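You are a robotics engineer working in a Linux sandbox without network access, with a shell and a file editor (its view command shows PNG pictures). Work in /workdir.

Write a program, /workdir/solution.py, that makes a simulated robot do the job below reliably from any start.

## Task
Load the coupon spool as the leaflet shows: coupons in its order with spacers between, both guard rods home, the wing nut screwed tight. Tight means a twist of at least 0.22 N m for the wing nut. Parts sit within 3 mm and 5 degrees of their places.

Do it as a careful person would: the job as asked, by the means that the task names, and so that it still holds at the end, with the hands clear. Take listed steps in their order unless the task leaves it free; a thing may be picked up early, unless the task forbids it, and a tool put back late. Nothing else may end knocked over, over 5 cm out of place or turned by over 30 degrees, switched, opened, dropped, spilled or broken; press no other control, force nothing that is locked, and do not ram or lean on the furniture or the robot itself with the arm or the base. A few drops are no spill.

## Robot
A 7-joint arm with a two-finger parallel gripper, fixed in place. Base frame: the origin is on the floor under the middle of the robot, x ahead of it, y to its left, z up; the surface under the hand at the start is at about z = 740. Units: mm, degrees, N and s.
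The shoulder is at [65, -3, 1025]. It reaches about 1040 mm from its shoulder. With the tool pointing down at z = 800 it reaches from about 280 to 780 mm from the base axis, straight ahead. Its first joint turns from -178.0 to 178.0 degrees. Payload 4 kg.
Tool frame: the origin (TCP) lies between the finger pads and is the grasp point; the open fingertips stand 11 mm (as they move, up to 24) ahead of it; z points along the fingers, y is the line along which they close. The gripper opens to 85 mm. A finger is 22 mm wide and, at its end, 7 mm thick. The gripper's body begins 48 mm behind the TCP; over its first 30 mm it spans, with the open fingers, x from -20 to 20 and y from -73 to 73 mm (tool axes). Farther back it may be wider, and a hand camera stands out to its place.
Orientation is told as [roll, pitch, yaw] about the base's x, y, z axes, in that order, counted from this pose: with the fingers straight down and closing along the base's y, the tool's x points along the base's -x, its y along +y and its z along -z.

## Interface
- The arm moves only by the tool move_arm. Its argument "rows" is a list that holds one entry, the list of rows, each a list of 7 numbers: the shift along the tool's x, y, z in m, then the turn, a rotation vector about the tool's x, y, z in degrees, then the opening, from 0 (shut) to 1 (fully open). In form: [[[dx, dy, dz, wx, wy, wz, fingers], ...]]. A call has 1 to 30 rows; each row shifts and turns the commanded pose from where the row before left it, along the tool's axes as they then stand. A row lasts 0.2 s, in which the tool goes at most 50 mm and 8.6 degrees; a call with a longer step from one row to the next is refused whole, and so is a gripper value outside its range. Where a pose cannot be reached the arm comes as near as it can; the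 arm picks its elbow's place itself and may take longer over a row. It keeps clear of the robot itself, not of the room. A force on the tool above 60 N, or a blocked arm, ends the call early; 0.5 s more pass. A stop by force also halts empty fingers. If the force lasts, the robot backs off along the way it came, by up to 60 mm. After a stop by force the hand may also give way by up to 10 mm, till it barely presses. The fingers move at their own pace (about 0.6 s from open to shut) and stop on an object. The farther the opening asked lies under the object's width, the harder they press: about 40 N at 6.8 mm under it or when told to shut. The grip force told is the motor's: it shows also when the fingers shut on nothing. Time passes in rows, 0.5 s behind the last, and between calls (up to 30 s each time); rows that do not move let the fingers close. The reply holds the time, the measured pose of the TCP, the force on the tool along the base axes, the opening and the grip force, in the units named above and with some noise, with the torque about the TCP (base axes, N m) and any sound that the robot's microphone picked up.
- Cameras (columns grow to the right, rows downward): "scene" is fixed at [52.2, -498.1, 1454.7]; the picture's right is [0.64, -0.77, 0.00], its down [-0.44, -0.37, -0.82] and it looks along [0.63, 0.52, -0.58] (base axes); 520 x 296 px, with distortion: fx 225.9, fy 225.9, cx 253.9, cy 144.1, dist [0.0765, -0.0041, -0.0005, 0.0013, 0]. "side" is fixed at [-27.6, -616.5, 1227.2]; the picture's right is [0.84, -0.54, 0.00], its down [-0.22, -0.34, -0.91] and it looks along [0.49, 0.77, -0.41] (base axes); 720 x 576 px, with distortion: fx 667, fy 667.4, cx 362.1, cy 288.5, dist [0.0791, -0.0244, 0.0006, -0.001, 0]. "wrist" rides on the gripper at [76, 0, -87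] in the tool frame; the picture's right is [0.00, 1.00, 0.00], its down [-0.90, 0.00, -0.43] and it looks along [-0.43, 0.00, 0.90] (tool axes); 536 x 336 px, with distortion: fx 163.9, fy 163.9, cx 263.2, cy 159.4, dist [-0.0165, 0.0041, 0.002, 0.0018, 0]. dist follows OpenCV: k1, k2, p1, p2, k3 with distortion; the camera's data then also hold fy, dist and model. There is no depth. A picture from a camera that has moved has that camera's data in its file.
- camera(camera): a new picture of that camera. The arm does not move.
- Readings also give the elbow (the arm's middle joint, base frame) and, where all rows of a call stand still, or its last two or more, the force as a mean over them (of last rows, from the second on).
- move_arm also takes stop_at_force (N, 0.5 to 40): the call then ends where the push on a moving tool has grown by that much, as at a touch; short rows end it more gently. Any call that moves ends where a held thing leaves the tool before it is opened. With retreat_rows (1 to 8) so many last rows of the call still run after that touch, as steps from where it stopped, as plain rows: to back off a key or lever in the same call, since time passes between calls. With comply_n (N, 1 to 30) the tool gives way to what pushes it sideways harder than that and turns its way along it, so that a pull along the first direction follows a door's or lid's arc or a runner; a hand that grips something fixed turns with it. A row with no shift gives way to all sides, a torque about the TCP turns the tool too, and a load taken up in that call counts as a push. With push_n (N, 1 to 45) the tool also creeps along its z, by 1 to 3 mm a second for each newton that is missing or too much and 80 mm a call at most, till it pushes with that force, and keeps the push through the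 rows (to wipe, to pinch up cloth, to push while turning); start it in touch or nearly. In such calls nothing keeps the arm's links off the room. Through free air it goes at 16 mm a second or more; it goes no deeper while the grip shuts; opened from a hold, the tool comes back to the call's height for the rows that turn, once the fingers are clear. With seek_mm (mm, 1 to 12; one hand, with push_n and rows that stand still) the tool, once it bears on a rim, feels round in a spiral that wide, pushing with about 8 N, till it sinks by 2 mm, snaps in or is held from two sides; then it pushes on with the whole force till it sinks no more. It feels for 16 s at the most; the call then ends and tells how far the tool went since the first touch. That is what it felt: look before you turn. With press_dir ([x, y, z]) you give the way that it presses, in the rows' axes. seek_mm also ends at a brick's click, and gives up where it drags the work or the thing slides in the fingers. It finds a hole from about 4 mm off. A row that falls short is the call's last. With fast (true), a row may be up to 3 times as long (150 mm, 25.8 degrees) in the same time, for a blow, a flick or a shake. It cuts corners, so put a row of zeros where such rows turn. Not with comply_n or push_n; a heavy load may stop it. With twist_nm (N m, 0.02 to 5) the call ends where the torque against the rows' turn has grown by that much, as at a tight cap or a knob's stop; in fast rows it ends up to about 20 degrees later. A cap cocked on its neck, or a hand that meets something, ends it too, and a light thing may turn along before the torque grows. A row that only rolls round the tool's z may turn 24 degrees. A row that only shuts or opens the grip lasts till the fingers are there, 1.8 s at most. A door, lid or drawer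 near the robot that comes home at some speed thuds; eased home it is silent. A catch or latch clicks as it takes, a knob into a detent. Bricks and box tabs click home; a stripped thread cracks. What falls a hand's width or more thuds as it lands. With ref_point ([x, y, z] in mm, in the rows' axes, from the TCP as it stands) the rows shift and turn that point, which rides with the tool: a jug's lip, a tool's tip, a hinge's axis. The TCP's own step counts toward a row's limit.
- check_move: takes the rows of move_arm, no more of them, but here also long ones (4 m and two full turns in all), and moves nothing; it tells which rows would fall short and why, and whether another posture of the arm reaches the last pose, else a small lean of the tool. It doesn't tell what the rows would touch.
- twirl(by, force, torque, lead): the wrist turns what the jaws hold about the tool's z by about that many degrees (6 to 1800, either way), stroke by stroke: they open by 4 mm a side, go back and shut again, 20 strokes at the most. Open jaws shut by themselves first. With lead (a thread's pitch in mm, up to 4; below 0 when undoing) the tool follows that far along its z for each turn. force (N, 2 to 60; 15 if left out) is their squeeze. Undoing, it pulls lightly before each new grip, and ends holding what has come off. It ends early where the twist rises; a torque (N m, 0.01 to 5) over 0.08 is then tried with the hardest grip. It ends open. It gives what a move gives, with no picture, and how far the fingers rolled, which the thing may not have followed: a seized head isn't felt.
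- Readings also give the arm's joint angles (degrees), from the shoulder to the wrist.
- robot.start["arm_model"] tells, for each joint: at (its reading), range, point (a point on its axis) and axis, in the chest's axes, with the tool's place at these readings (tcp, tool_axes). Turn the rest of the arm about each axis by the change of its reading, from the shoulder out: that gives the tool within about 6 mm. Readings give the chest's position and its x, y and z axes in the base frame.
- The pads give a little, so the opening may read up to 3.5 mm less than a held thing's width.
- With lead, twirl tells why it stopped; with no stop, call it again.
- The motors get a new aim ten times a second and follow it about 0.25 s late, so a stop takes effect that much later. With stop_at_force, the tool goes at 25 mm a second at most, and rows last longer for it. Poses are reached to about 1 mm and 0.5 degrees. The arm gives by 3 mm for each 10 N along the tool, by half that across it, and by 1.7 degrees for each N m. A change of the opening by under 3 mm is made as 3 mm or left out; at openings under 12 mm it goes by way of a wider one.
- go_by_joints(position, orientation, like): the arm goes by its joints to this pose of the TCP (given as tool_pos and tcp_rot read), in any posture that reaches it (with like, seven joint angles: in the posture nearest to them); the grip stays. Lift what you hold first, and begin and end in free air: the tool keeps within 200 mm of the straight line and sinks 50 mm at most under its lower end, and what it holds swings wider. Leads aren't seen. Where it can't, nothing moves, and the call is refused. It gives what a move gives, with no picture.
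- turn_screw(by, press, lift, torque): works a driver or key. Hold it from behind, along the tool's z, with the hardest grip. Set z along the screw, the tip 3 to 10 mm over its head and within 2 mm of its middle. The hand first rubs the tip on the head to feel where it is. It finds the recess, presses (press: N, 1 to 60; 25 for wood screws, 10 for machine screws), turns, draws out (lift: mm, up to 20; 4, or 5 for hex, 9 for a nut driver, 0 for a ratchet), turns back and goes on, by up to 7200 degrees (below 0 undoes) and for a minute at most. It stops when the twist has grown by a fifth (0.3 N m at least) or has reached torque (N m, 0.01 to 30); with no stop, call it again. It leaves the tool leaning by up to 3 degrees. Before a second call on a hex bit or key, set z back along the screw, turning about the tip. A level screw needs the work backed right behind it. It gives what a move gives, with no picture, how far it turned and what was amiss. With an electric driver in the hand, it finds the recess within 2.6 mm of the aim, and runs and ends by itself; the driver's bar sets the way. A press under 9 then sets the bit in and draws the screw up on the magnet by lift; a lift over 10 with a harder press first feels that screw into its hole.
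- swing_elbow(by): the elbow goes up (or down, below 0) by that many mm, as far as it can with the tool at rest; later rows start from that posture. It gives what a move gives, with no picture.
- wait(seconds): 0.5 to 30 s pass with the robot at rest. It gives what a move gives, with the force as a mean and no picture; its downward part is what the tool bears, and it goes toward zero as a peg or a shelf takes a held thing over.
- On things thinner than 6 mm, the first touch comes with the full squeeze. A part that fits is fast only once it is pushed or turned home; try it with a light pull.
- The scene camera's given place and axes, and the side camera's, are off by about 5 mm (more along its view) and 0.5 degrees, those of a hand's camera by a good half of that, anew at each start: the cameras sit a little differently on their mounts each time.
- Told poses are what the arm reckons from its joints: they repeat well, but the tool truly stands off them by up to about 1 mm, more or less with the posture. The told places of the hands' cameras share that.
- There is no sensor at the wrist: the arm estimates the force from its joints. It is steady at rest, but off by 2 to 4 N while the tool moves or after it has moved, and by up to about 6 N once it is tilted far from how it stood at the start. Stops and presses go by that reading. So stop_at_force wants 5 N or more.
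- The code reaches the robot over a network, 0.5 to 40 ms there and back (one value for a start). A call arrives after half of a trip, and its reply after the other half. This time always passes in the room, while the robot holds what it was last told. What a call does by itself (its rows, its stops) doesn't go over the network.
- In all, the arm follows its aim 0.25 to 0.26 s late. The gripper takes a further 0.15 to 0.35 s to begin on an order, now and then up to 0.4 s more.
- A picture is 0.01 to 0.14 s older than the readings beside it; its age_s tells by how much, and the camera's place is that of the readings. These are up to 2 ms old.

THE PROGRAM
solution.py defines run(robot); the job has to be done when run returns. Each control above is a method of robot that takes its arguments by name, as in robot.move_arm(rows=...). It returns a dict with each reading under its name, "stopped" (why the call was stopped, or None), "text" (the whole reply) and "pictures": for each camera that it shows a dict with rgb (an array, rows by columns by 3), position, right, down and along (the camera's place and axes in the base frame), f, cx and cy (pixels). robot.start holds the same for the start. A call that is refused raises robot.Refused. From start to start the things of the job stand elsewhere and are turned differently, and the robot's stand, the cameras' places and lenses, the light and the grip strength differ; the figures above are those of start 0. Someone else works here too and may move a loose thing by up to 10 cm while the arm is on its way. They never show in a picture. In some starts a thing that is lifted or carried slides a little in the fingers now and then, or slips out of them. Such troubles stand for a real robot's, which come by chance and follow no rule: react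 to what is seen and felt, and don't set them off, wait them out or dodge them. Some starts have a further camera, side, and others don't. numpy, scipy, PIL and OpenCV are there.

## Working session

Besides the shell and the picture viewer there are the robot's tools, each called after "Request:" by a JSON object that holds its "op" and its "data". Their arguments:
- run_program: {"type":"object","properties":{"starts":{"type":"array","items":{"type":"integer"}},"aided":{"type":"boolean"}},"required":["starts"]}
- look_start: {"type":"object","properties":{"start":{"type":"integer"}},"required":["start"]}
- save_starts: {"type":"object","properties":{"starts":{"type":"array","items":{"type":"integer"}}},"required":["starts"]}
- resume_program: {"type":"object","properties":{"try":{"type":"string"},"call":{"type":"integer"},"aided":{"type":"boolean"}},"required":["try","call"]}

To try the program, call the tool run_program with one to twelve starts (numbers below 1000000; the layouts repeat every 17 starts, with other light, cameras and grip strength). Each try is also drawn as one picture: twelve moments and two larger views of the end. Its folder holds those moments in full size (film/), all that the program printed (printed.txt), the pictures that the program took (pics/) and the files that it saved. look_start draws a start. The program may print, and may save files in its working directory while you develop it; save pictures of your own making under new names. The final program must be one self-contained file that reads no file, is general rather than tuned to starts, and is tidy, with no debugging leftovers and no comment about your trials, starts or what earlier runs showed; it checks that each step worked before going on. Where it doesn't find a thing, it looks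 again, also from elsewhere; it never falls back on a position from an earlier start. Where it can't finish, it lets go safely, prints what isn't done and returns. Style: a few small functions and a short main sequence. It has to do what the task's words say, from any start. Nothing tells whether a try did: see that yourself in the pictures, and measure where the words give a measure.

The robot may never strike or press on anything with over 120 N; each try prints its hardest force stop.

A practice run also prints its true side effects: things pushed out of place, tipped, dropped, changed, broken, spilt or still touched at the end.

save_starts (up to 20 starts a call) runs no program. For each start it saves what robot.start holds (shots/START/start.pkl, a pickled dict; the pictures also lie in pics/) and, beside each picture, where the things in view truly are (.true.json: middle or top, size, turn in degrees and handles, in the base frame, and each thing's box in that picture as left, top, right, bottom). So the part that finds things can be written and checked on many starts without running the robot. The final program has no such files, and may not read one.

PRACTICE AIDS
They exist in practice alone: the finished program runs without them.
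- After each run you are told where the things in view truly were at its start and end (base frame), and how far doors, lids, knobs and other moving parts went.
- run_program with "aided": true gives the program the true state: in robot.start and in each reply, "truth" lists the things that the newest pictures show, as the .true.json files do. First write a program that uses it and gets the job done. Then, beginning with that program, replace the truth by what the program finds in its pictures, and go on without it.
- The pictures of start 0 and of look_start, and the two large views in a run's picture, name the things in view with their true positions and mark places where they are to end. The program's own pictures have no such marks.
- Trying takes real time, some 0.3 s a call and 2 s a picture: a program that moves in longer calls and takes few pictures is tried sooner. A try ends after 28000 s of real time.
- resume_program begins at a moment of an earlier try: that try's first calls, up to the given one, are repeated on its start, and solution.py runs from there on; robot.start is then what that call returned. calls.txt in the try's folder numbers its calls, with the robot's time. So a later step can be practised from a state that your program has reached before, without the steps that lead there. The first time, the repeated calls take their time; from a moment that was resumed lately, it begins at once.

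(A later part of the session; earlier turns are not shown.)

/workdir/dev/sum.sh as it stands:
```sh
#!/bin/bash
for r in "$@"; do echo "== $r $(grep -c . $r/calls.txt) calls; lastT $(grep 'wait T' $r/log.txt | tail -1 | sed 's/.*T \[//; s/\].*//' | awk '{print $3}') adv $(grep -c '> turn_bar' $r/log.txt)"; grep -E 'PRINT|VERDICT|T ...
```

Request:
{"op": "resume_program", "data": {"try": "031_start67", "call": 495, "aided": true}}

```text
start 67: the program ran to its end; ended at 1384 s after 407 calls; force stops 0; side effects: cs brass was dropped, not set down; cs guard0 was dropped, not set down; cs bar was dropped, not set down; picture: runs/032_start67/film.png
truly, at the start (base frame, mm): spool base middle [447.0, 522.0, 817.0], turned -70.0 degrees; copper disc coupon middle [229.0, 570.0, 764.0], turned 139.0 degrees; spool spacer middle [427.0, 308.0, 747.0], turned 164.0 degrees; scaled disc coupon middle [246.0, 721.0, 764.0], turned 139.0 degrees; spool spacer middle [418.0, 186.0, 747.0], turned 146.0 degrees; brass disc coupon middle [136.0, 594.0, 764.0], turned 139.0 degrees; spool spacer middle [589.0, 134.0, 747.0], turned 143.0 degrees; coated disc coupon middle [283.0, 633.0, 764.0], turned 139.0 degrees; spool spacer middle [328.0, 249.0, 747.0], turned 138.0 degrees; aluminium disc coupon middle [191.0, 658.0, 764.0], turned 139.0 degrees; spool spacer middle [481.0, 336.0, 747.0], turned 128.0 degrees; top bar middle [341.0, 397.0, 745.0], turned -156.0 degrees; guard rod middle [597.0, 306.0, 818.0], turned 164.0 degrees; guard rod middle [654.0, 289.0, 818.0], turned 164.0 degrees; wing nut middle [578.0, 419.0, 752.0], turned 36.0 degrees; rod holder middle [624.0, 297.0, 760.0], turned -16.0 degrees
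truly, at the end (base frame, mm): spool base middle [447.0, 522.0, 817.0], turned -76.0 degrees; copper disc coupon middle [447.0, 522.0, 773.0], turned 97.0 degrees; spool spacer middle [447.0, 522.0, 801.0], turned 168.0 degrees; scaled disc coupon middle [447.0, 523.0, 792.0], turned 99.0 degrees; spool spacer middle [447.0, 522.0, 839.0], turned 95.0 degrees; brass disc coupon middle [448.0, 523.0, 811.0], turned 58.0 degrees; spool spacer middle [447.0, 522.0, 858.0], turned 165.0 degrees; coated disc coupon middle [447.0, 523.0, 830.0], turned 102.0 degrees; spool spacer middle [447.0, 522.0, 820.0], turned 130.0 degrees; aluminium disc coupon middle [447.0, 522.0, 849.0], turned 103.0 degrees; spool spacer middle [447.0, 523.0, 783.0], turned 5.0 degrees; top bar middle [447.0, 523.0, 870.0], turned -77.0 degrees; guard rod middle [470.0, 548.0, 762.0], turned 88.0 degrees; guard rod middle [433.0, 581.0, 819.0], turned -168.0 degrees; wing nut middle [447.0, 522.0, 887.0], turned -91.0 degrees; leaflet middle [645.0, 649.0, 873.0], turned -37.0 degrees
Trouble with the rod: resumed
```

```bash
cd /workdir && dev/sum.sh runs/032_start67; grep -E '^\[[0-9]+\] [<>]|q bar|wait' runs/032_start67/log.txt | grep -v 'stroke' | awk '{ if ($2=="q") printf "%s bar q%s yaw %s; ", $1,$4,$(NF>20?13:12); else if ($2=="wait") printf "T%s ", $6; else printf "%s %s%s %s; ", $1,$2,$3,$4}' | cut -c1-2600
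```

```text
== runs/032_start67 902 calls; lastT 0.51 adv 3
[495] PRINT Trouble with the rod: resumed
[902] VERDICT cop773 spa783t180 sca792 spa801 bra811 spa820 coa830 spa839 alu849 spa858 bar870y-1 nut887 rod762/49.5t96 rod819/0.9 base [447.0, 522.0, 817.0] -76.0
[495] >survey 1; [525] >fit_part rod; [525] >confirm rod; [527] bar q0.18 yaw -73.2; [527] bar q0.91 yaw -93.9; [529] bar q0.86 yaw -94.0; [529] <confirm False; [529] >straighten_rod ; [530] <straighten_rod False; [530] >turn_bar 0; [534] >pick rod; [534] >plan_grip rod; [534] <plan_grip (16,; [542] >line_up (0,; [544] bar q0.96 yaw -69.0; [547] bar q0.94 yaw -69.0; [548] <line_up 90; [548] >lower 90; [549] <lower True; [549] >let_go ; [551] >confirm rod; [553] bar q0.76 yaw -70.1; [553] <confirm True; [553] >fit_part nut; [553] >pick nut; [553] >plan_grip nut; [553] <plan_grip (18,; [561] >line_up (0,; [563] bar q0.81 yaw -69.9; [566] bar q0.82 yaw -69.9; [567] <line_up 120; [567] >lower 120; [568] <lower True; [568] >let_go ; [570] >confirm nut; [572] bar q0.81 yaw -69.9; [572] <confirm True; [572] >tighten nut; [574] bar q0.85 yaw -69.9; [577] bar q0.92 yaw -70.0; [588] bar q0.93 yaw -69.5; [604] bar q0.93 yaw -69.5; [620] bar q0.93 yaw -69.6; [636] bar q0.91 yaw -69.6; [652] bar q0.92 yaw -69.6; [668] bar q0.92 yaw -69.6; [684] bar q0.93 yaw -69.6; [700] bar q0.89 yaw -69.7; [716] bar q0.88 yaw -69.7; T-0.11] [732] bar q0.88 yaw -69.8; [734] bar q0.92 yaw -69.7; T-0.05] [739] bar q0.87 yaw -69.6; T-0.19] [742] bar q0.91 yaw -69.9; T-0.06] [745] bar q0.78 yaw -69.9; T-0.11] [748] bar q0.89 yaw -70.1; T-0.08] [751] bar q0.92 yaw -70.3; T-0.11] [754] bar q0.88 yaw err; T0.04] [757] bar q0.79 yaw -70.4; T0.0] [760] bar q0.85 yaw -70.3; T-0.05] [763] bar q0.86 yaw -70.2; T-0.01] [766] bar q0.86 yaw -70.2; T-0.05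] [769] bar q0.88 yaw -70.3; T0.07] [772] bar q0.87 yaw -69.9; [774] bar q0.86 yaw -69.7; T-0.03] [779] bar q0.86 yaw -69.9; T-0.18] [782] bar q0.90 yaw -70.3; T-0.09] [785] bar q0.83 yaw err; T-0.03] [788] bar q0.87 yaw err; T0.01] [791] bar q0.92 yaw err; [793] bar q0.93 yaw err; [793] >turn_bar 2.5; [800] bar q0.94 yaw err; T-0.12] [805] bar q0.86 yaw err; T0.01] [808] bar q0.82 yaw err; T-0.05] [811] bar q0.83 yaw err; T0.01] [814] bar q0.86 yaw err; T-0.07] [817] bar q0.87 yaw err; T0.01] [820] bar q0.84 yaw err; T-0.03] [823] bar q0.86 yaw err; [825] bar q0.90 yaw err; T0.03] [830] bar q0.92 yaw err; T-0.04] [833] bar q0.95 yaw err; T0.12] [836] bar q0.84 yaw err; T0.12] [839] bar q0.89 yaw err; T0.05] [842] bar q0.90 yaw err; [844] bar q0.92 yaw err; [844] >turn_bar 2.5; [851] bar q0.93 yaw err; T0.01] [856] bar q0.89 yaw err; T-0.01] [859] bar q0.84 yaw err; T0.12] [862] bar q0.87 yaw err; T0.0] [865] bar q0.86 yaw err; T0.07] [868] bar q0.87 yaw err; T0.22] [871] bar q0.82 yaw err; T0.11] [874] bar q0.81 yaw err; [876] bar q0.83 yaw err; T
```

View /workdir/runs/032_start67/film.png

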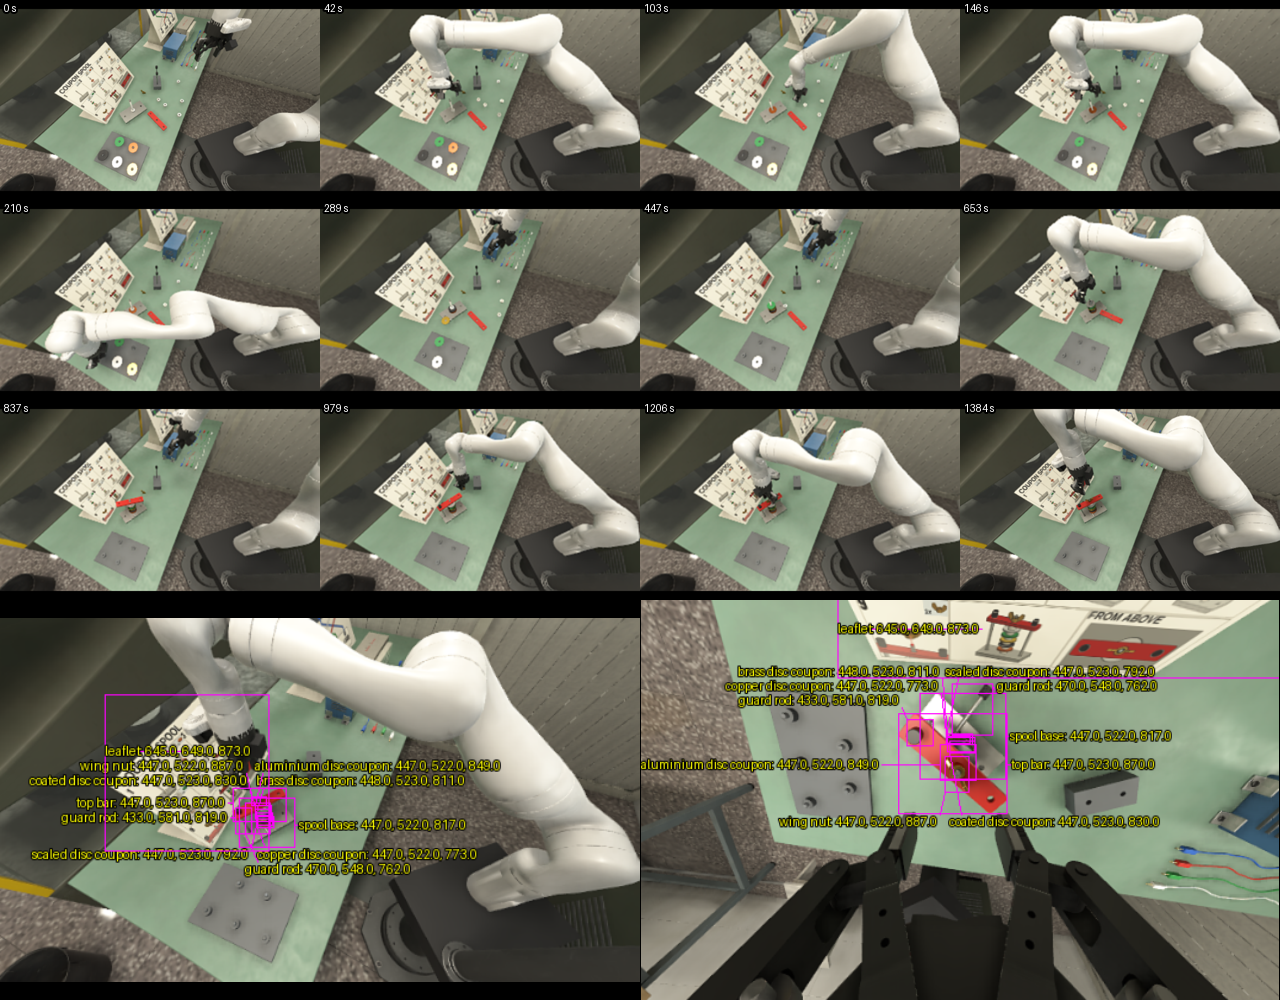

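```bash
cd /workdir && ls && wc -l src/*.py && cat dev/build.sh && cat src/a_geom.py
```

```text
__pycache__
dev
old
pics
runs
shots
solution.py
src
src_ctx4
start0
tmp
  255 src/a_geom.py
  167 src/b_view.py
  133 src/c_arm.py
  128 src/d_map.py
  229 src/e_plan.py
  412 src/f_steps.py
 1324 total
#!/bin/bash
# build.sh [dev files...]
cd /workdir; cat src/*.py > solution.py
for f in "$@"; do echo >> solution.py; cat dev/$f.py >> solution.py; done
python3 -m py_compile solution.py && wc -l solution.py
"""Loads the coupon spool as its leaflet shows, guided by the wrist camera.

Every part has a simple solid model. Parts are found in a top-down map of the
bench and then measured by fitting the model's edges to close pictures, on the
bench as well as in the hand. Units: mm, degrees, N. Poses are 4 x 4 matrices.
"""
from collections import namedtuple
from dataclasses import dataclass
from functools import lru_cache
from itertools import product

import cv2
import numpy as np
from numpy.linalg import inv, norm
from scipy.spatial import ConvexHull
from scipy.spatial.transform import Rotation

# The coupons with their colours, from the bottom up as the leaflet shows them.
LEAFLET_ORDER = {"copper": "orange", "scaled": "black", "brass": "yellow", "coated": "green", "aluminium": "white"}
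STEPS = [name for coupon in LEAFLET_ORDER for name in (coupon, "spacer")] + ["bar", "rod", "rod", "nut"]

FIXTURES = ["base", "board", "holder", "leaflet"]

BENCH = 740.0
PLATE, COLLAR, POST = 16.0, 30.5, 155.0     # heights on the spool base
ROD_HOLE, SHAFT = 60.0, 130.0               # from the post to a guard rod; the length under its head
PEG, HOLDER_SLOT = 22.0, (30.0, 0, 134.0)   # where coupons and rods are kept
SHOULDER = np.array([60.0, 0.0, 1025.0])
UPPER_ARM, FOREARM, WRIST = 420.8, 314.4, 310.0     # from the shoulder to elbow, wrist joint and TCP
REACH = (262.0, 715.0)                      # usable span from shoulder to wrist
MAX_SPIN = 160.0                            # hand's heading against the arm's
CLEAR = POST + 30                           # over the bench, where hand and load pass everything
LIFT = 45.0                                 # straight up, till a part is free of its peg or holder
NUT_START, PITCH = 143.0, 1.25               # where the nut rests on the thread; how far a turn takes it
BAR_LEAD = 2.5                              # by how much the nut drags the top bar round as it tightens
TIGHT = 0.6                                 # N m; the task's 0.22, and a margin for the rough reading
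RIGHTING = 60.0                             # the hand's lean as it stands a lying part up
UP = np.array([0.0, 0.0, 1.0])


class Trouble(Exception):
    """A step went wrong, but may be tried again."""


# ---------------------------------------------------------------- geometry

def pose(at=(0, 0, 0), turn=(0, 0, 0)):
    """The pose with this origin and rotation vector."""
    result = np.eye(4)
    result[:3, :3] = Rotation.from_rotvec(turn, degrees=True).as_matrix()
    result[:3, 3] = at
    return result


def numbers(frame):
    """Origin and rotation vector of a pose, as six numbers."""
    return np.r_[frame[:3, 3], Rotation.from_matrix(frame[:3, :3]).as_rotvec(degrees=True)]


def placed(frame, points):
    return np.asarray(points) @ frame[:3, :3].T + frame[:3, 3]


def around(span, step):
    return np.arange(-span, span + step / 2, step)


def raised(frame, height):
    return pose(height * UP) @ frame


def nudged(frame, change):
    """The pose shifted along, and turned in place about, the room's axes by six numbers."""
    return pose(frame[:3, 3] + change[:3], change[3:]) @ pose(-frame[:3, 3]) @ frame


def every_turn(frame, step):
    return [frame @ pose(turn=turn * UP) for turn in range(-90, 90, step)]


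def bearing(vector):
    return np.degrees(np.arctan2(vector[1], vector[0]))


def wrap(angle, period=360):
    return (angle + period / 2) % period - period / 2


def hand_pose(at, heading, lean=0.0):
    """Fingers down, camera towards heading; a lean swings the fingers that way."""
    return pose(at, heading * UP) @ pose(turn=(0, -lean, 0)) @ pose(turn=(180, 0, 0))


def heading_of(tool):
    return bearing(tool[:3, 1]) + 90


class Solid:
    """A convex body whose edges are sampled in short pieces."""

    def __init__(self, corners, piece=2.0, hollow=False):
        hull, self.hollow = ConvexHull(corners), hollow
        self.faces = hull.equations
        self.planes = np.unique(hull.equations.round(5), axis=0)
        pieces = []
        for i, k in product(range(len(hull.simplices)), range(3)):
            j = hull.neighbors[i, k]
            bend = self.faces[i, :3] @ self.faces[j, :3]
            if j > i and bend < 0.9999:
                a, b = hull.points[np.delete(hull.simplices[i], k)]
                n = int(np.ceil(norm(b - a) / piece))
                pieces += [(a + (b - a) * (m + 0.5) / n, (b - a) / n, (i, j), bend < 0.8) for m in range(n)]
        self.points, self.steps, self.sides, self.sharp = map(np.array, zip(*pieces))

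    def edges(self, eye):
        """Middles and lengthwise steps of the edges that face eye, and which of them are mere creases."""
        front = (self.faces @ np.r_[eye, 1] > 0)[self.sides]
        shown = (front[:, 0] != front[:, 1]) | (front[:, 0] & self.sharp)
        return self.points[shown], self.steps[shown], front[shown].all(1) != self.hollow

    def hides(self, points, eye, margin):
        """Which of the points lie behind this body, grown by margin."""
        a = points @ self.planes[:, :3].T + self.planes[:, 3] - margin
        b = self.planes @ np.r_[eye, 1] - margin
        cut = a / np.where(np.abs(a - b) < 1e-9, 1e-9, a - b)
        return np.where(a > b, cut, 0).max(1).clip(0) < np.where(a <= b, cut, 1).min(1).clip(None, 1)

    def gap(self, points):
        """A lower bound of the distance to the nearest of the points."""
        return (points @ self.planes[:, :3].T + self.planes[:, 3]).max(1).min()


def block(xs, ys, zs, piece=2.0):
    return Solid(list(product(xs, ys, zs)), piece)


def cylinder(radius, low, high, x=0.0, y=0.0, **options):
    angles = np.radians(np.arange(0, 360, 10))
    return Solid([(x + radius * np.cos(a), y + radius * np.sin(a), z) for a in angles for z in (low, high)], **options)


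def hole(radius, face, x=0.0):
    """A hole's rim in the face at this height: a plug that barely stands out."""
    return cylinder(radius, face - 2, face + 0.02, x, hollow=True)


def fingertips(width):
    """How far the fingertips stand ahead of the TCP at this opening."""
    return 57.15 * np.sqrt(1 - (width / 114.3 - 0.1) ** 2) - 32.9


@lru_cache(maxsize=None)
def hand_solids(width):
    """Fingers and palm, then gripper body, wrist and the two camera housings."""
    tip, half, solids = fingertips(width), width / 2, []
    for side in (-1, 1):
        def level(x, inner, outer, z):
            return list(product((-x, x), (side * inner, side * outer), (z,)))
        solids += [Solid(level(11, half, half + 7, tip) + level(11, half, half + 7, tip - 38), 5),
                   Solid(level(8, half + 6, half + 11, tip - 11) + level(14, half + 6, half + 24, tip - 40), 5),
                   Solid(level(20, half + 1, half + 31, tip - 37) + level(20, 8, 73, -90), 8)]
    return solids + [block((-20, 20), (-40, 40), (-80, -48), 8), cylinder(40, -145, -78, piece=30),
                     cylinder(49, -360, -145, piece=40), block((-60, 102), (-20, 20), (-122, -72), 8),
                     block((0, 90), (-48, 48), (-175, -138), 12)]


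@dataclass(eq=False)
class Kind:
    """A kind of thing in its own axes; z runs along its hole or shaft."""
    solids: list
    colour: str
    size: tuple             # its outline from above: length and width, or a diameter
    holds: tuple = ()       # where it can be gripped, the best place first
    thick: float = 0.0      # what it adds to the stack
    round: bool = False
    lying: tuple = ()       # if it can lie on its side: the radius that it rests on, and the tilts of its axis


# The pads meet the part at frame and close along one of the ways (angles about its z); the tips reach depth lower.
Hold = namedtuple("Hold", "width frame depth ways")
ANY_WAY, ACROSS, ALONG = range(0, 360, 15), (90, 270), (0, 180)
WING = [(7, 1), (11, 2.5), (22, 12.3), (21.3, 22), (14.5, 22.6), (7, 9)]
PEGS = [(-42, -43), (42, -43), (-84, 43), (0, 43), (84, 43)]
KINDS = {
    name: Kind([cylinder(24.75, 0, 5), hole(5.8, 5)], colour, (48,), [Hold(48, pose(2.5 * UP), 8, ANY_WAY)], 5, True)
    for name, colour in LEAFLET_ORDER.items()
} | {
    "spacer": Kind([cylinder(11.8, 0, 14), hole(5.7, 14)], "white", (23,),
                   [Hold(23, pose(7 * UP), 5.5, ANY_WAY), Hold(14, pose(7 * UP, (0, 90, 0)), 5.5, ALONG)],
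                   14, True, (11.5, [90])),
    "bar": Kind([block((-75.5, 75.5), (-16, 16), (0, 10)), hole(5.7, 10), hole(4.7, 10, ROD_HOLE),
                 hole(4.7, 10, -ROD_HOLE)], "red", (152, 32),
                [Hold(32, pose((x, 0, 5)), 3.5, ACROSS) for x in (0, -20, 20, -40, 40, -60, 60)], 10),
    "rod": Kind([cylinder(7.9, 0, 16), cylinder(3.9, -SHAFT, 0.5, piece=4)], "black", (17,),
                [Hold(16, pose(9 * UP), 7, ANY_WAY)]
                + [Hold(7.5, pose(-z * UP, (0, skew, 0)), 4, ALONG) for skew in (0, -25, 25) for z in (55, 25, 90, 120)],
                0, True, (8, [88, 81, 100])),
    "nut": Kind([cylinder(8.7, 0, 11.7), hole(4.5, 11.7)]
                + [Solid([(s * x, y, z) for x, z in WING for y in (-2.1, 2.1)]) for s in (-1, 1)], "yellow", (44, 22),
                [Hold(18, pose(6 * UP), 3, ACROSS), Hold(44, pose(17.5 * UP), 8, ALONG),
                 Hold(16, pose(8 * UP, (0, 90, 0)), 7, ALONG)], 0, False, (9.5, [90, 120])),
    "base": Kind([block((-80, 80), (-42, 42), (PLATE - 0.3, PLATE), 3), cylinder(11.5, 15, COLLAR),
                  cylinder(4.8, 29, 132, piece=4), cylinder(3.9, 131, POST - 1.5),
                  hole(5.7, PLATE, ROD_HOLE), hole(5.7, PLATE, -ROD_HOLE)], "any", (160, 84)),
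    "holder": Kind([block((-55, 55), (-28, 28), (0, 40), 3)], "any", (114, 60)),
    "board": Kind([block((-120, 120), (-80, 80), (0, 8), 4)]
                  + [cylinder(radius, 8, top, *peg, piece=8) for peg in PEGS for radius, top in ((11, PEG), (4, 28))],
                  "any", (240, 160)),
    "leaflet": Kind([Solid([(x, y, z) for x in (-210, 210) for y, z in ((-8, 0), (186, 0), (119, 265))], 4)],
                    "bulky", (420, 20)),
}


@dataclass(eq=False)
class Thing:
    name: str
    pose: np.ndarray

    @property
    def kind(self):
        return KINDS[self.name]

    @property
    def at(self):
        return self.pose[:3, 3]

    @property
    def middle(self):
        return (self.pose @ self.kind.holds[0].frame)[:3, 3] if self.kind.holds else self.at

    @property
    def upright(self):
        return self.pose[2, 2] > 0.7


def points_of(solids, frame):
    return placed(frame, np.vstack([s.points for s in solids]))


def gap_between(solids, frame, thing):
    """The clearance between a thing and these solids, which stand at frame."""
    between = inv(thing.pose) @ frame
    mine, its = points_of(solids, between), points_of(thing.kind.solids, inv(between))[::3]
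    return min([s.gap(mine) for s in thing.kind.solids] + [s.gap(its) for s in solids])


def floor_under(point, things):
    """The height of the bench under the point, or of the board or base, or of a part of the stack below it."""
    floors = [BENCH]
    for thing in things:
        top = thing.at[2] + thing.kind.solids[0].points[:, 2].max()
        if thing.name in ("board", "base") or thing.kind.thick and BENCH + COLLAR < top < point[2]:
            floors += [top] * bool((np.abs(placed(inv(thing.pose), point)[:2]) < np.divide(thing.kind.size, 2)).all())
    return max(floors)
```

```bash
cd /workdir && cat src/b_view.py src/c_arm.py
```

```text
# ---------------------------------------------------------------- measuring in pictures

CAMERA_ON_TOOL = pose((76.3, 0, -87.3)) @ pose(turn=(0, -25.48, 0)) @ pose(turn=(0, 0, 90))
MOUNT_DOUBT = np.array([3, 3, 3, 0.3, 0.3, 0.3])
ON_BENCH = np.array([8, 8, 0.01, 0.01, 0.01, 8])     # doubts about a pose, as six numbers


class View:
    """A wrist picture. mount, shared by all views, corrects the camera's told pose."""

    def __init__(self, picture, width, mount, held=None):
        self.rgb = picture["rgb"].astype(np.float32)
        self.width, self.mount = int(round(width)), mount
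        self.told = pose(picture["position"])
        self.told[:3, :3] = Rotation.from_matrix(
            np.column_stack([picture[k] for k in ("right", "down", "along")])).as_matrix()
        self.tool = self.told @ inv(CAMERA_ON_TOOL)
        self.load = [Thing(held.name, self.tool @ held.pose)] if held else []
        self.focal = np.array([picture["f"], picture.get("fy", picture["f"])])
        self.centre = np.array([picture["cx"], picture["cy"]])
        self.distortion = picture.get("dist", np.zeros(5))
        light = cv2.GaussianBlur((self.rgb / 255) ** 2, (0, 0), 0.6)      # edges are true in linear light
        gain = 16 / np.sqrt(cv2.GaussianBlur(light.mean(2), (0, 0), 4)[..., None] + 0.01)
        self.slopes = [cv2.Sobel(light, cv2.CV_32F, *order) * gain for order in ((1, 0), (0, 1))]

    @property
    def camera(self):
        return self.told @ pose(self.mount[:3], self.mount[3:])

    def pixels(self, points, camera=None):
        seen = placed(inv(self.camera if camera is None else camera), points)
        x, y = np.moveaxis((seen[..., :2] / seen[..., 2:].clip(1)).clip(-3, 3), -1, 0)
        k1, k2, p1, p2, k3 = self.distortion
        r2 = x * x + y * y
        radial = 1 + r2 * (k1 + r2 * (k2 + r2 * k3))
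        return self.centre + self.focal * np.stack([x * radial + 2 * p1 * x * y + p2 * (r2 + 2 * x * x),
                                                    y * radial + 2 * p2 * x * y + p1 * (r2 + 2 * y * y)], -1)

    def outline(self, thing, others):
        """The thing's visible edge points (own axes), their normals and weights (pixels of outline)."""
        eye = self.camera[:3, 3]
        own_eye = placed(inv(thing.pose), eye)
        points, steps, crease = map(np.concatenate, zip(*(s.edges(own_eye) for s in thing.kind.solids)))
        world = placed(thing.pose, points)
        pixels = self.pixels(world)
        shown = (pixels > 4).all(1) & (pixels < np.array(self.rgb.shape[1::-1]) - 5).all(1)
        screens = [(thing.kind.solids, thing.pose, -0.1), (hand_solids(self.width)[:7], self.tool, 1.0)]
        screens += [(o.kind.solids, o.pose, 0.5) for o in others + self.load
                    if o is not thing and norm((o.at - thing.at)[:2]) < 220]
        for solids, frame, margin in screens:
            for solid in solids:
                shown[shown] = ~solid.hides(placed(inv(frame), world[shown]), placed(inv(frame), eye), margin)
        along = self.pixels(placed(thing.pose, points + steps))[shown] - pixels[shown]
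        length = norm(along, axis=1) + 1e-9
        faint = np.where(crease[shown], 0.05 if thing.kind.colour == "black" else 0.4, 1)
        return points[shown], along[:, ::-1] * [-1, 1] / length[:, None], length * faint

    def contrast(self, pixels, normals):
        """The change of colour per pixel across the edges; one row for each normal."""
        dx, dy = (cv2.remap(s, pixels.astype(np.float32), None, cv2.INTER_CUBIC) for s in self.slopes)
        return norm(dx * normals[:, None, :1] + dy * normals[:, None, 1:], axis=2)

    def nearest_edges(self, pixels, normals, span):
        """How far along each normal the picture's edge lies, and how clear it is (0 to 1)."""
        shifts = np.arange(-span - 0.5, span + 0.6, 0.5)
        profile = self.contrast(pixels[:, None] + shifts[:, None] * normals[:, None], normals)
        inner = profile[:, 1:-1]
        peak = (inner >= profile[:, :-2]) & (inner > profile[:, 2:])
        best = np.argmax(peak * np.sqrt(inner) * np.exp(-1.4 * (shifts[1:-1] / span) ** 2), 1)
        rows = np.arange(len(best))
        a, b, c = (profile[rows, best + k] for k in range(3))
        shift = shifts[best + 1] + 0.25 * ((a - c) / np.minimum(a - 2 * b + c, -1e-6)).clip(-1, 1)
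        return shift, peak[rows, best] * ((b - 3) / 12).clip(0, 1)


def edge_equations(thing, view, others, span):
    """Weighted equations that move the thing (6 unknowns) and the camera (6) onto the edges."""
    points, normals, length = view.outline(thing, others)
    if len(points) < 5:
        return np.zeros((0, 12)), np.zeros(0)
    world, camera = placed(thing.pose, points), view.camera
    pixels = view.pixels(world)
    shift, clear = view.nearest_edges(pixels, normals, span)
    nudges = 0.05 * np.eye(6)
    moved = ([view.pixels(placed(nudged(thing.pose, d), points), camera) for d in nudges]
             + [view.pixels(world, camera @ pose(d[:3], d[3:])) for d in nudges])
    slopes = ((np.array(moved) - pixels) * normals).sum(2).T / 0.05
    weight = np.sqrt(clear * length / (1 + (3 * shift / span) ** 2))
    return slopes * weight[:, None], shift * weight


def fit(things, views, others, doubt=ON_BENCH, spans=(4, 3, 2, 1.5, 1.5), calibrate=False):
    """Moves the things, and with calibrate the camera's mount, till their edges match."""
    gone, mount = np.zeros((len(things), 6)), views[0].mount
    stiff = np.r_[np.tile(1 / doubt, len(things)), 1 / MOUNT_DOUBT if calibrate else np.full(6, 1e4)]
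    for span in spans:
        left, right = [np.diag(stiff)], [-stiff * np.r_[gone.ravel(), mount * calibrate]]
        for (i, thing), view in product(enumerate(things), views):
            slopes, shift = edge_equations(thing, view, others, span)
            rows = np.zeros((len(shift), len(stiff)))
            rows[:, 6 * i:6 * i + 6], rows[:, -6:] = slopes[:, :6], slopes[:, 6:]
            left.append(rows)
            right.append(shift)
        step = np.linalg.lstsq(np.vstack(left), np.concatenate(right), rcond=None)[0].reshape(-1, 6)
        for thing, change in zip(things, step):
            thing.pose = nudged(thing.pose, change)
        gone += step[:-1]
        mount += step[-1] * calibrate


def quality(thing, views, others):
    """The share of the thing's visible edges that the pictures bear out."""
    found = total = 0.0
    for view in views:
        points, normals, length = view.outline(thing, others)
        if len(points) >= 5:
            shift, clear = view.nearest_edges(view.pixels(placed(thing.pose, points)), normals, 1.5)
            found += (length * np.sqrt(clear) * (np.abs(shift) < 0.8)).sum()
            total += length.sum()
    return found / max(total, 25)


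def search(thing, views, others, heading=0.0, **ranges):
    """Moves the thing to the best of a grid of shifts (x, y, z) and turns (rx, ry, rz), x towards heading.

    Returns how much the pictures speak for it there.
    """
    grid = np.array(list(product(*(ranges.get(k, [0.0]) for k in ("x", "y", "z", "rx", "ry", "rz")))))
    grid = placed(pose(turn=heading * UP), grid.reshape(-1, 2, 3)).reshape(-1, 6)
    turns = Rotation.from_rotvec(grid[:, 3:], degrees=True).as_matrix()
    score = -1e-3 * norm(grid, axis=1)
    for view in views:
        points, normals, length = view.outline(thing, others)
        if len(points) >= 5:
            moved = np.einsum("kij,nj->nki", turns, points @ thing.pose[:3, :3].T) + grid[:, :3] + thing.at
            score += length @ (np.sqrt(view.contrast(view.pixels(moved), normals).clip(2, 30)) - 2.8)
    thing.pose = nudged(thing.pose, grid[np.argmax(score)])
    return score.max()


def locate(thing, views, others, reach, guesses=(), swing=None):
    """Measures a resting thing within reach (and swing) of its pose, or of the best guess. Returns the quality."""
    others, trials = [t for t in others if t is not thing], [Thing(thing.name, g) for g in guesses or [thing.pose]]
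    shifts = around(reach, reach / 5)
    turns = around(swing or reach, 2) if len(trials) == 1 or thing.name == "rod" else [0]
    best = max(trials, key=lambda t: search(t, views, others, x=shifts, y=shifts,
                                            rz=[0] if t.kind.round and t.upright else turns))
    search(best, views, others, x=around(1.2, 0.6), y=around(1.2, 0.6), rz=[0] if best.kind.round else around(1, 0.5))
    tilt = 0 if best.upright else 3
    fit([best], views, others, ON_BENCH + [0, 0, 0, tilt, tilt, 0], (2, 2, 1.5, 1.5))
    thing.pose = best.pose
    return quality(best, views, others)


def resting_poses(thing, others):
    """The ways in which a thing may stand or lie about where it is."""
    kind = thing.kind
    spot = np.r_[thing.middle[:2], floor_under(thing.middle, others) if kind.holds else BENCH]
    if not kind.lying:
        flat = pose(spot, bearing(thing.pose[:3, 0]) * UP)
        over_pegs = thing.name in LEAFLET_ORDER and BENCH < spot[2] < BENCH + PLATE - 1
        return [flat, raised(flat, BENCH + PEG - spot[2])] if over_pegs else [flat]
    radius, tilts = kind.lying
    return ([] if thing.name == "rod" else every_turn(pose(spot), 180 if kind.round else 15)) + [
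        pose(spot + radius * UP, turn * UP) @ pose(turn=(tilt, 0, 0)) @ inv(kind.holds[0].frame)
        for turn in ANY_WAY for tilt in tilts]

# ---------------------------------------------------------------- moving the arm

def to_polar(tool):
    """A pose as the wrist's distance and bearing from the arm's axis, height, spin and tilt."""
    wrist, heading = placed(tool, -WRIST * UP) - SHOULDER, heading_of(tool)
    tilt = numbers(inv(hand_pose((0, 0, 0), heading)) @ tool)[3:]
    return np.r_[norm(wrist[:2]), bearing(wrist), tool[2, 3], wrap(heading - bearing(wrist)), tilt]


def from_polar(out, azimuth, height, spin, *tilt):
    wrist = placed(pose(SHOULDER, azimuth * UP), (out, 0, 0))
    tool = hand_pose(wrist, azimuth + spin) @ pose(turn=tilt) @ pose(WRIST * UP)
    return raised(tool, height - tool[2, 3])


def in_reach(tool):
    """The pose, shifted towards or away from the arm's axis as far as the reach demands."""
    wrist = placed(tool, -WRIST * UP) - SHOULDER
    out = np.sqrt(max(np.clip(norm(wrist), *REACH) ** 2 - wrist[2] ** 2, 0))
    return pose(np.r_[wrist[:2] * (out / norm(wrist[:2]) - 1), 0]) @ tool


def wrist_joints(tool):
    """The last three joint angles at this pose, with the elbow over the line from shoulder to wrist."""
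    wrist = placed(tool, -WRIST * UP) - SHOULDER
    span = norm(wrist)
    pitch = np.arccos(wrist[2] / span) + np.arccos((span ** 2 + FOREARM ** 2 - UPPER_ARM ** 2) / (2 * span * FOREARM))
    forearm = pose(turn=bearing(wrist) * UP) @ pose(turn=(0, np.degrees(pitch), 0))
    return Rotation.from_matrix((forearm.T @ tool @ pose(turn=180 * UP))[:3, :3]).as_euler("ZYZ", degrees=True)


def reachable(tool):
    if not np.allclose(in_reach(tool), tool) or abs(to_polar(tool)[3]) > MAX_SPIN:
        return False
    swivel, bend, roll = wrist_joints(tool)
    return abs(swivel) < 130 and 14 < bend < 110 and abs(roll) < MAX_SPIN


def sampled(curve, step):
    """Poses along curve(0) to curve(1), close enough to be one row each; the last one twice."""
    marks = [curve(s) for s in np.linspace(0, 1, 9)]
    strides = np.array([numbers(inv(a) @ b) for a, b in zip(marks, marks[1:])])
    count = 8 * max(norm(strides[:, :3], axis=1).max() / step, norm(strides[:, 3:], axis=1).max() / 8)
    return [curve(s) for s in np.linspace(0, 1, int(count) + 2)[1:]] + [marks[-1]]


def line(start, end, step=35):
    change = numbers(inv(start) @ end)
    return sampled(lambda s: start @ pose(s * change[:3], s * change[3:]), step)


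class Arm:
    """The robot, moved by poses. Rows add to the commanded pose, which aim keeps track of."""

    def __init__(self, robot):
        self.robot, self.reading = robot, robot.start
        self.aim, self.opening = self.tool, 85.0

    @property
    def tool(self):
        frame = pose(self.reading["tool_pos"])
        frame[:3, :3] = Rotation.from_euler("xyz", self.reading["tcp_rot"], degrees=True).as_matrix() * [-1, 1, -1]
        return frame

    @property
    def width(self):
        return self.reading["width"]

    def rows(self, path):
        """The rows that lead from aim through the poses, in the robot's tenths, and where each ends."""
        rows, passed = [], [self.aim]
        for target in path:
            stride = numbers(inv(passed[-1]) @ target).round(1)
            rows.append(np.r_[stride[:3] / 1000, stride[3:], self.opening / 85].tolist())
            passed.append(passed[-1] @ pose(stride[:3], stride[3:]))
        return [rows], passed

    def follow(self, path, **options):
        """Goes through the poses. Returns why the arm was stopped, or None."""
        for first in range(0, len(path), 30):
            rows, passed = self.rows(path[first:first + 30])
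            self.reading, self.aim = self.robot.move_arm(rows=rows, **options), passed[-1]
            stopped = self.reading["stopped"] or "out of reach" * ("out of reach" in self.reading["text"])
            if stopped:
                way = [p for a, b in zip(passed, passed[1:]) for p in line(a, b, 0.5)]
                nearest = min(way, key=lambda p: norm(numbers(inv(p) @ self.tool)))
                self.aim = nearest if "on the row's line" in stopped else self.tool
                if "left the tool" in stopped:
                    raise Trouble("the part slipped out of the fingers")
                return stopped
        return None

    def move(self, path):
        """Goes through poses in free air, then draws aim towards the measured pose."""
        stopped = self.follow(path)
        if stopped:
            raise Trouble(f"the arm was stopped: {stopped}")
        off, play = numbers(inv(self.aim) @ self.tool), np.repeat([1.5, 0.5], 3)
        off -= 0.9 * off.clip(-play, play)
        self.aim = self.aim @ pose(off[:3], off[3:])
        if norm(off) > 6:
            raise Trouble("the arm fell short of its aim")

    def slide(self, target, step=35):
        self.move(line(self.aim, target, step))

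    def feel(self, target, force=7):
        """Goes slowly towards target and stops at a touch. Returns how far short it ended."""
        self.follow(line(self.aim, target, 5), stop_at_force=force)
        return norm(self.tool[:3, 3] - target[:3, 3])

    def arc(self, start, end):
        """Poses from start to end round the arm's axis. The wrist is not wound up, nor spun while it leans far."""
        first, last, roll = to_polar(start), to_polar(end), self.reading["joint angles"][6]
        first[3] = roll + wrap(first[3] - roll)
        upright = [p * (np.arange(7) < 4) for p in (first, last) if abs(p[5]) > 30 and abs(last[3] - first[3]) > 20]
        marks = [first, *upright, last]
        return [p for a, b in zip(marks, marks[1:]) for p in sampled(lambda s: from_polar(*(a + s * (b - a))), 40)]

    def unwind(self):
        """Swings the elbow back over the line from shoulder to wrist; long ways let it drift aside."""
        turn, pitch, swivel, *_ = self.reading["joint angles"]
        if abs(swivel) > 18 and abs(pitch) > 12 and abs(turn - to_polar(self.tool)[1]) < 70:
            self.reading = self.robot.swing_elbow(by=100)

    def set_opening(self, opening):
        self.opening = float(np.clip(opening, 0, 85))
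        self.follow([self.aim])

    def twist(self):
        """The torque about the upright, at rest."""
        return self.robot.wait(seconds=0.5)["wrist_torque"][2]
```

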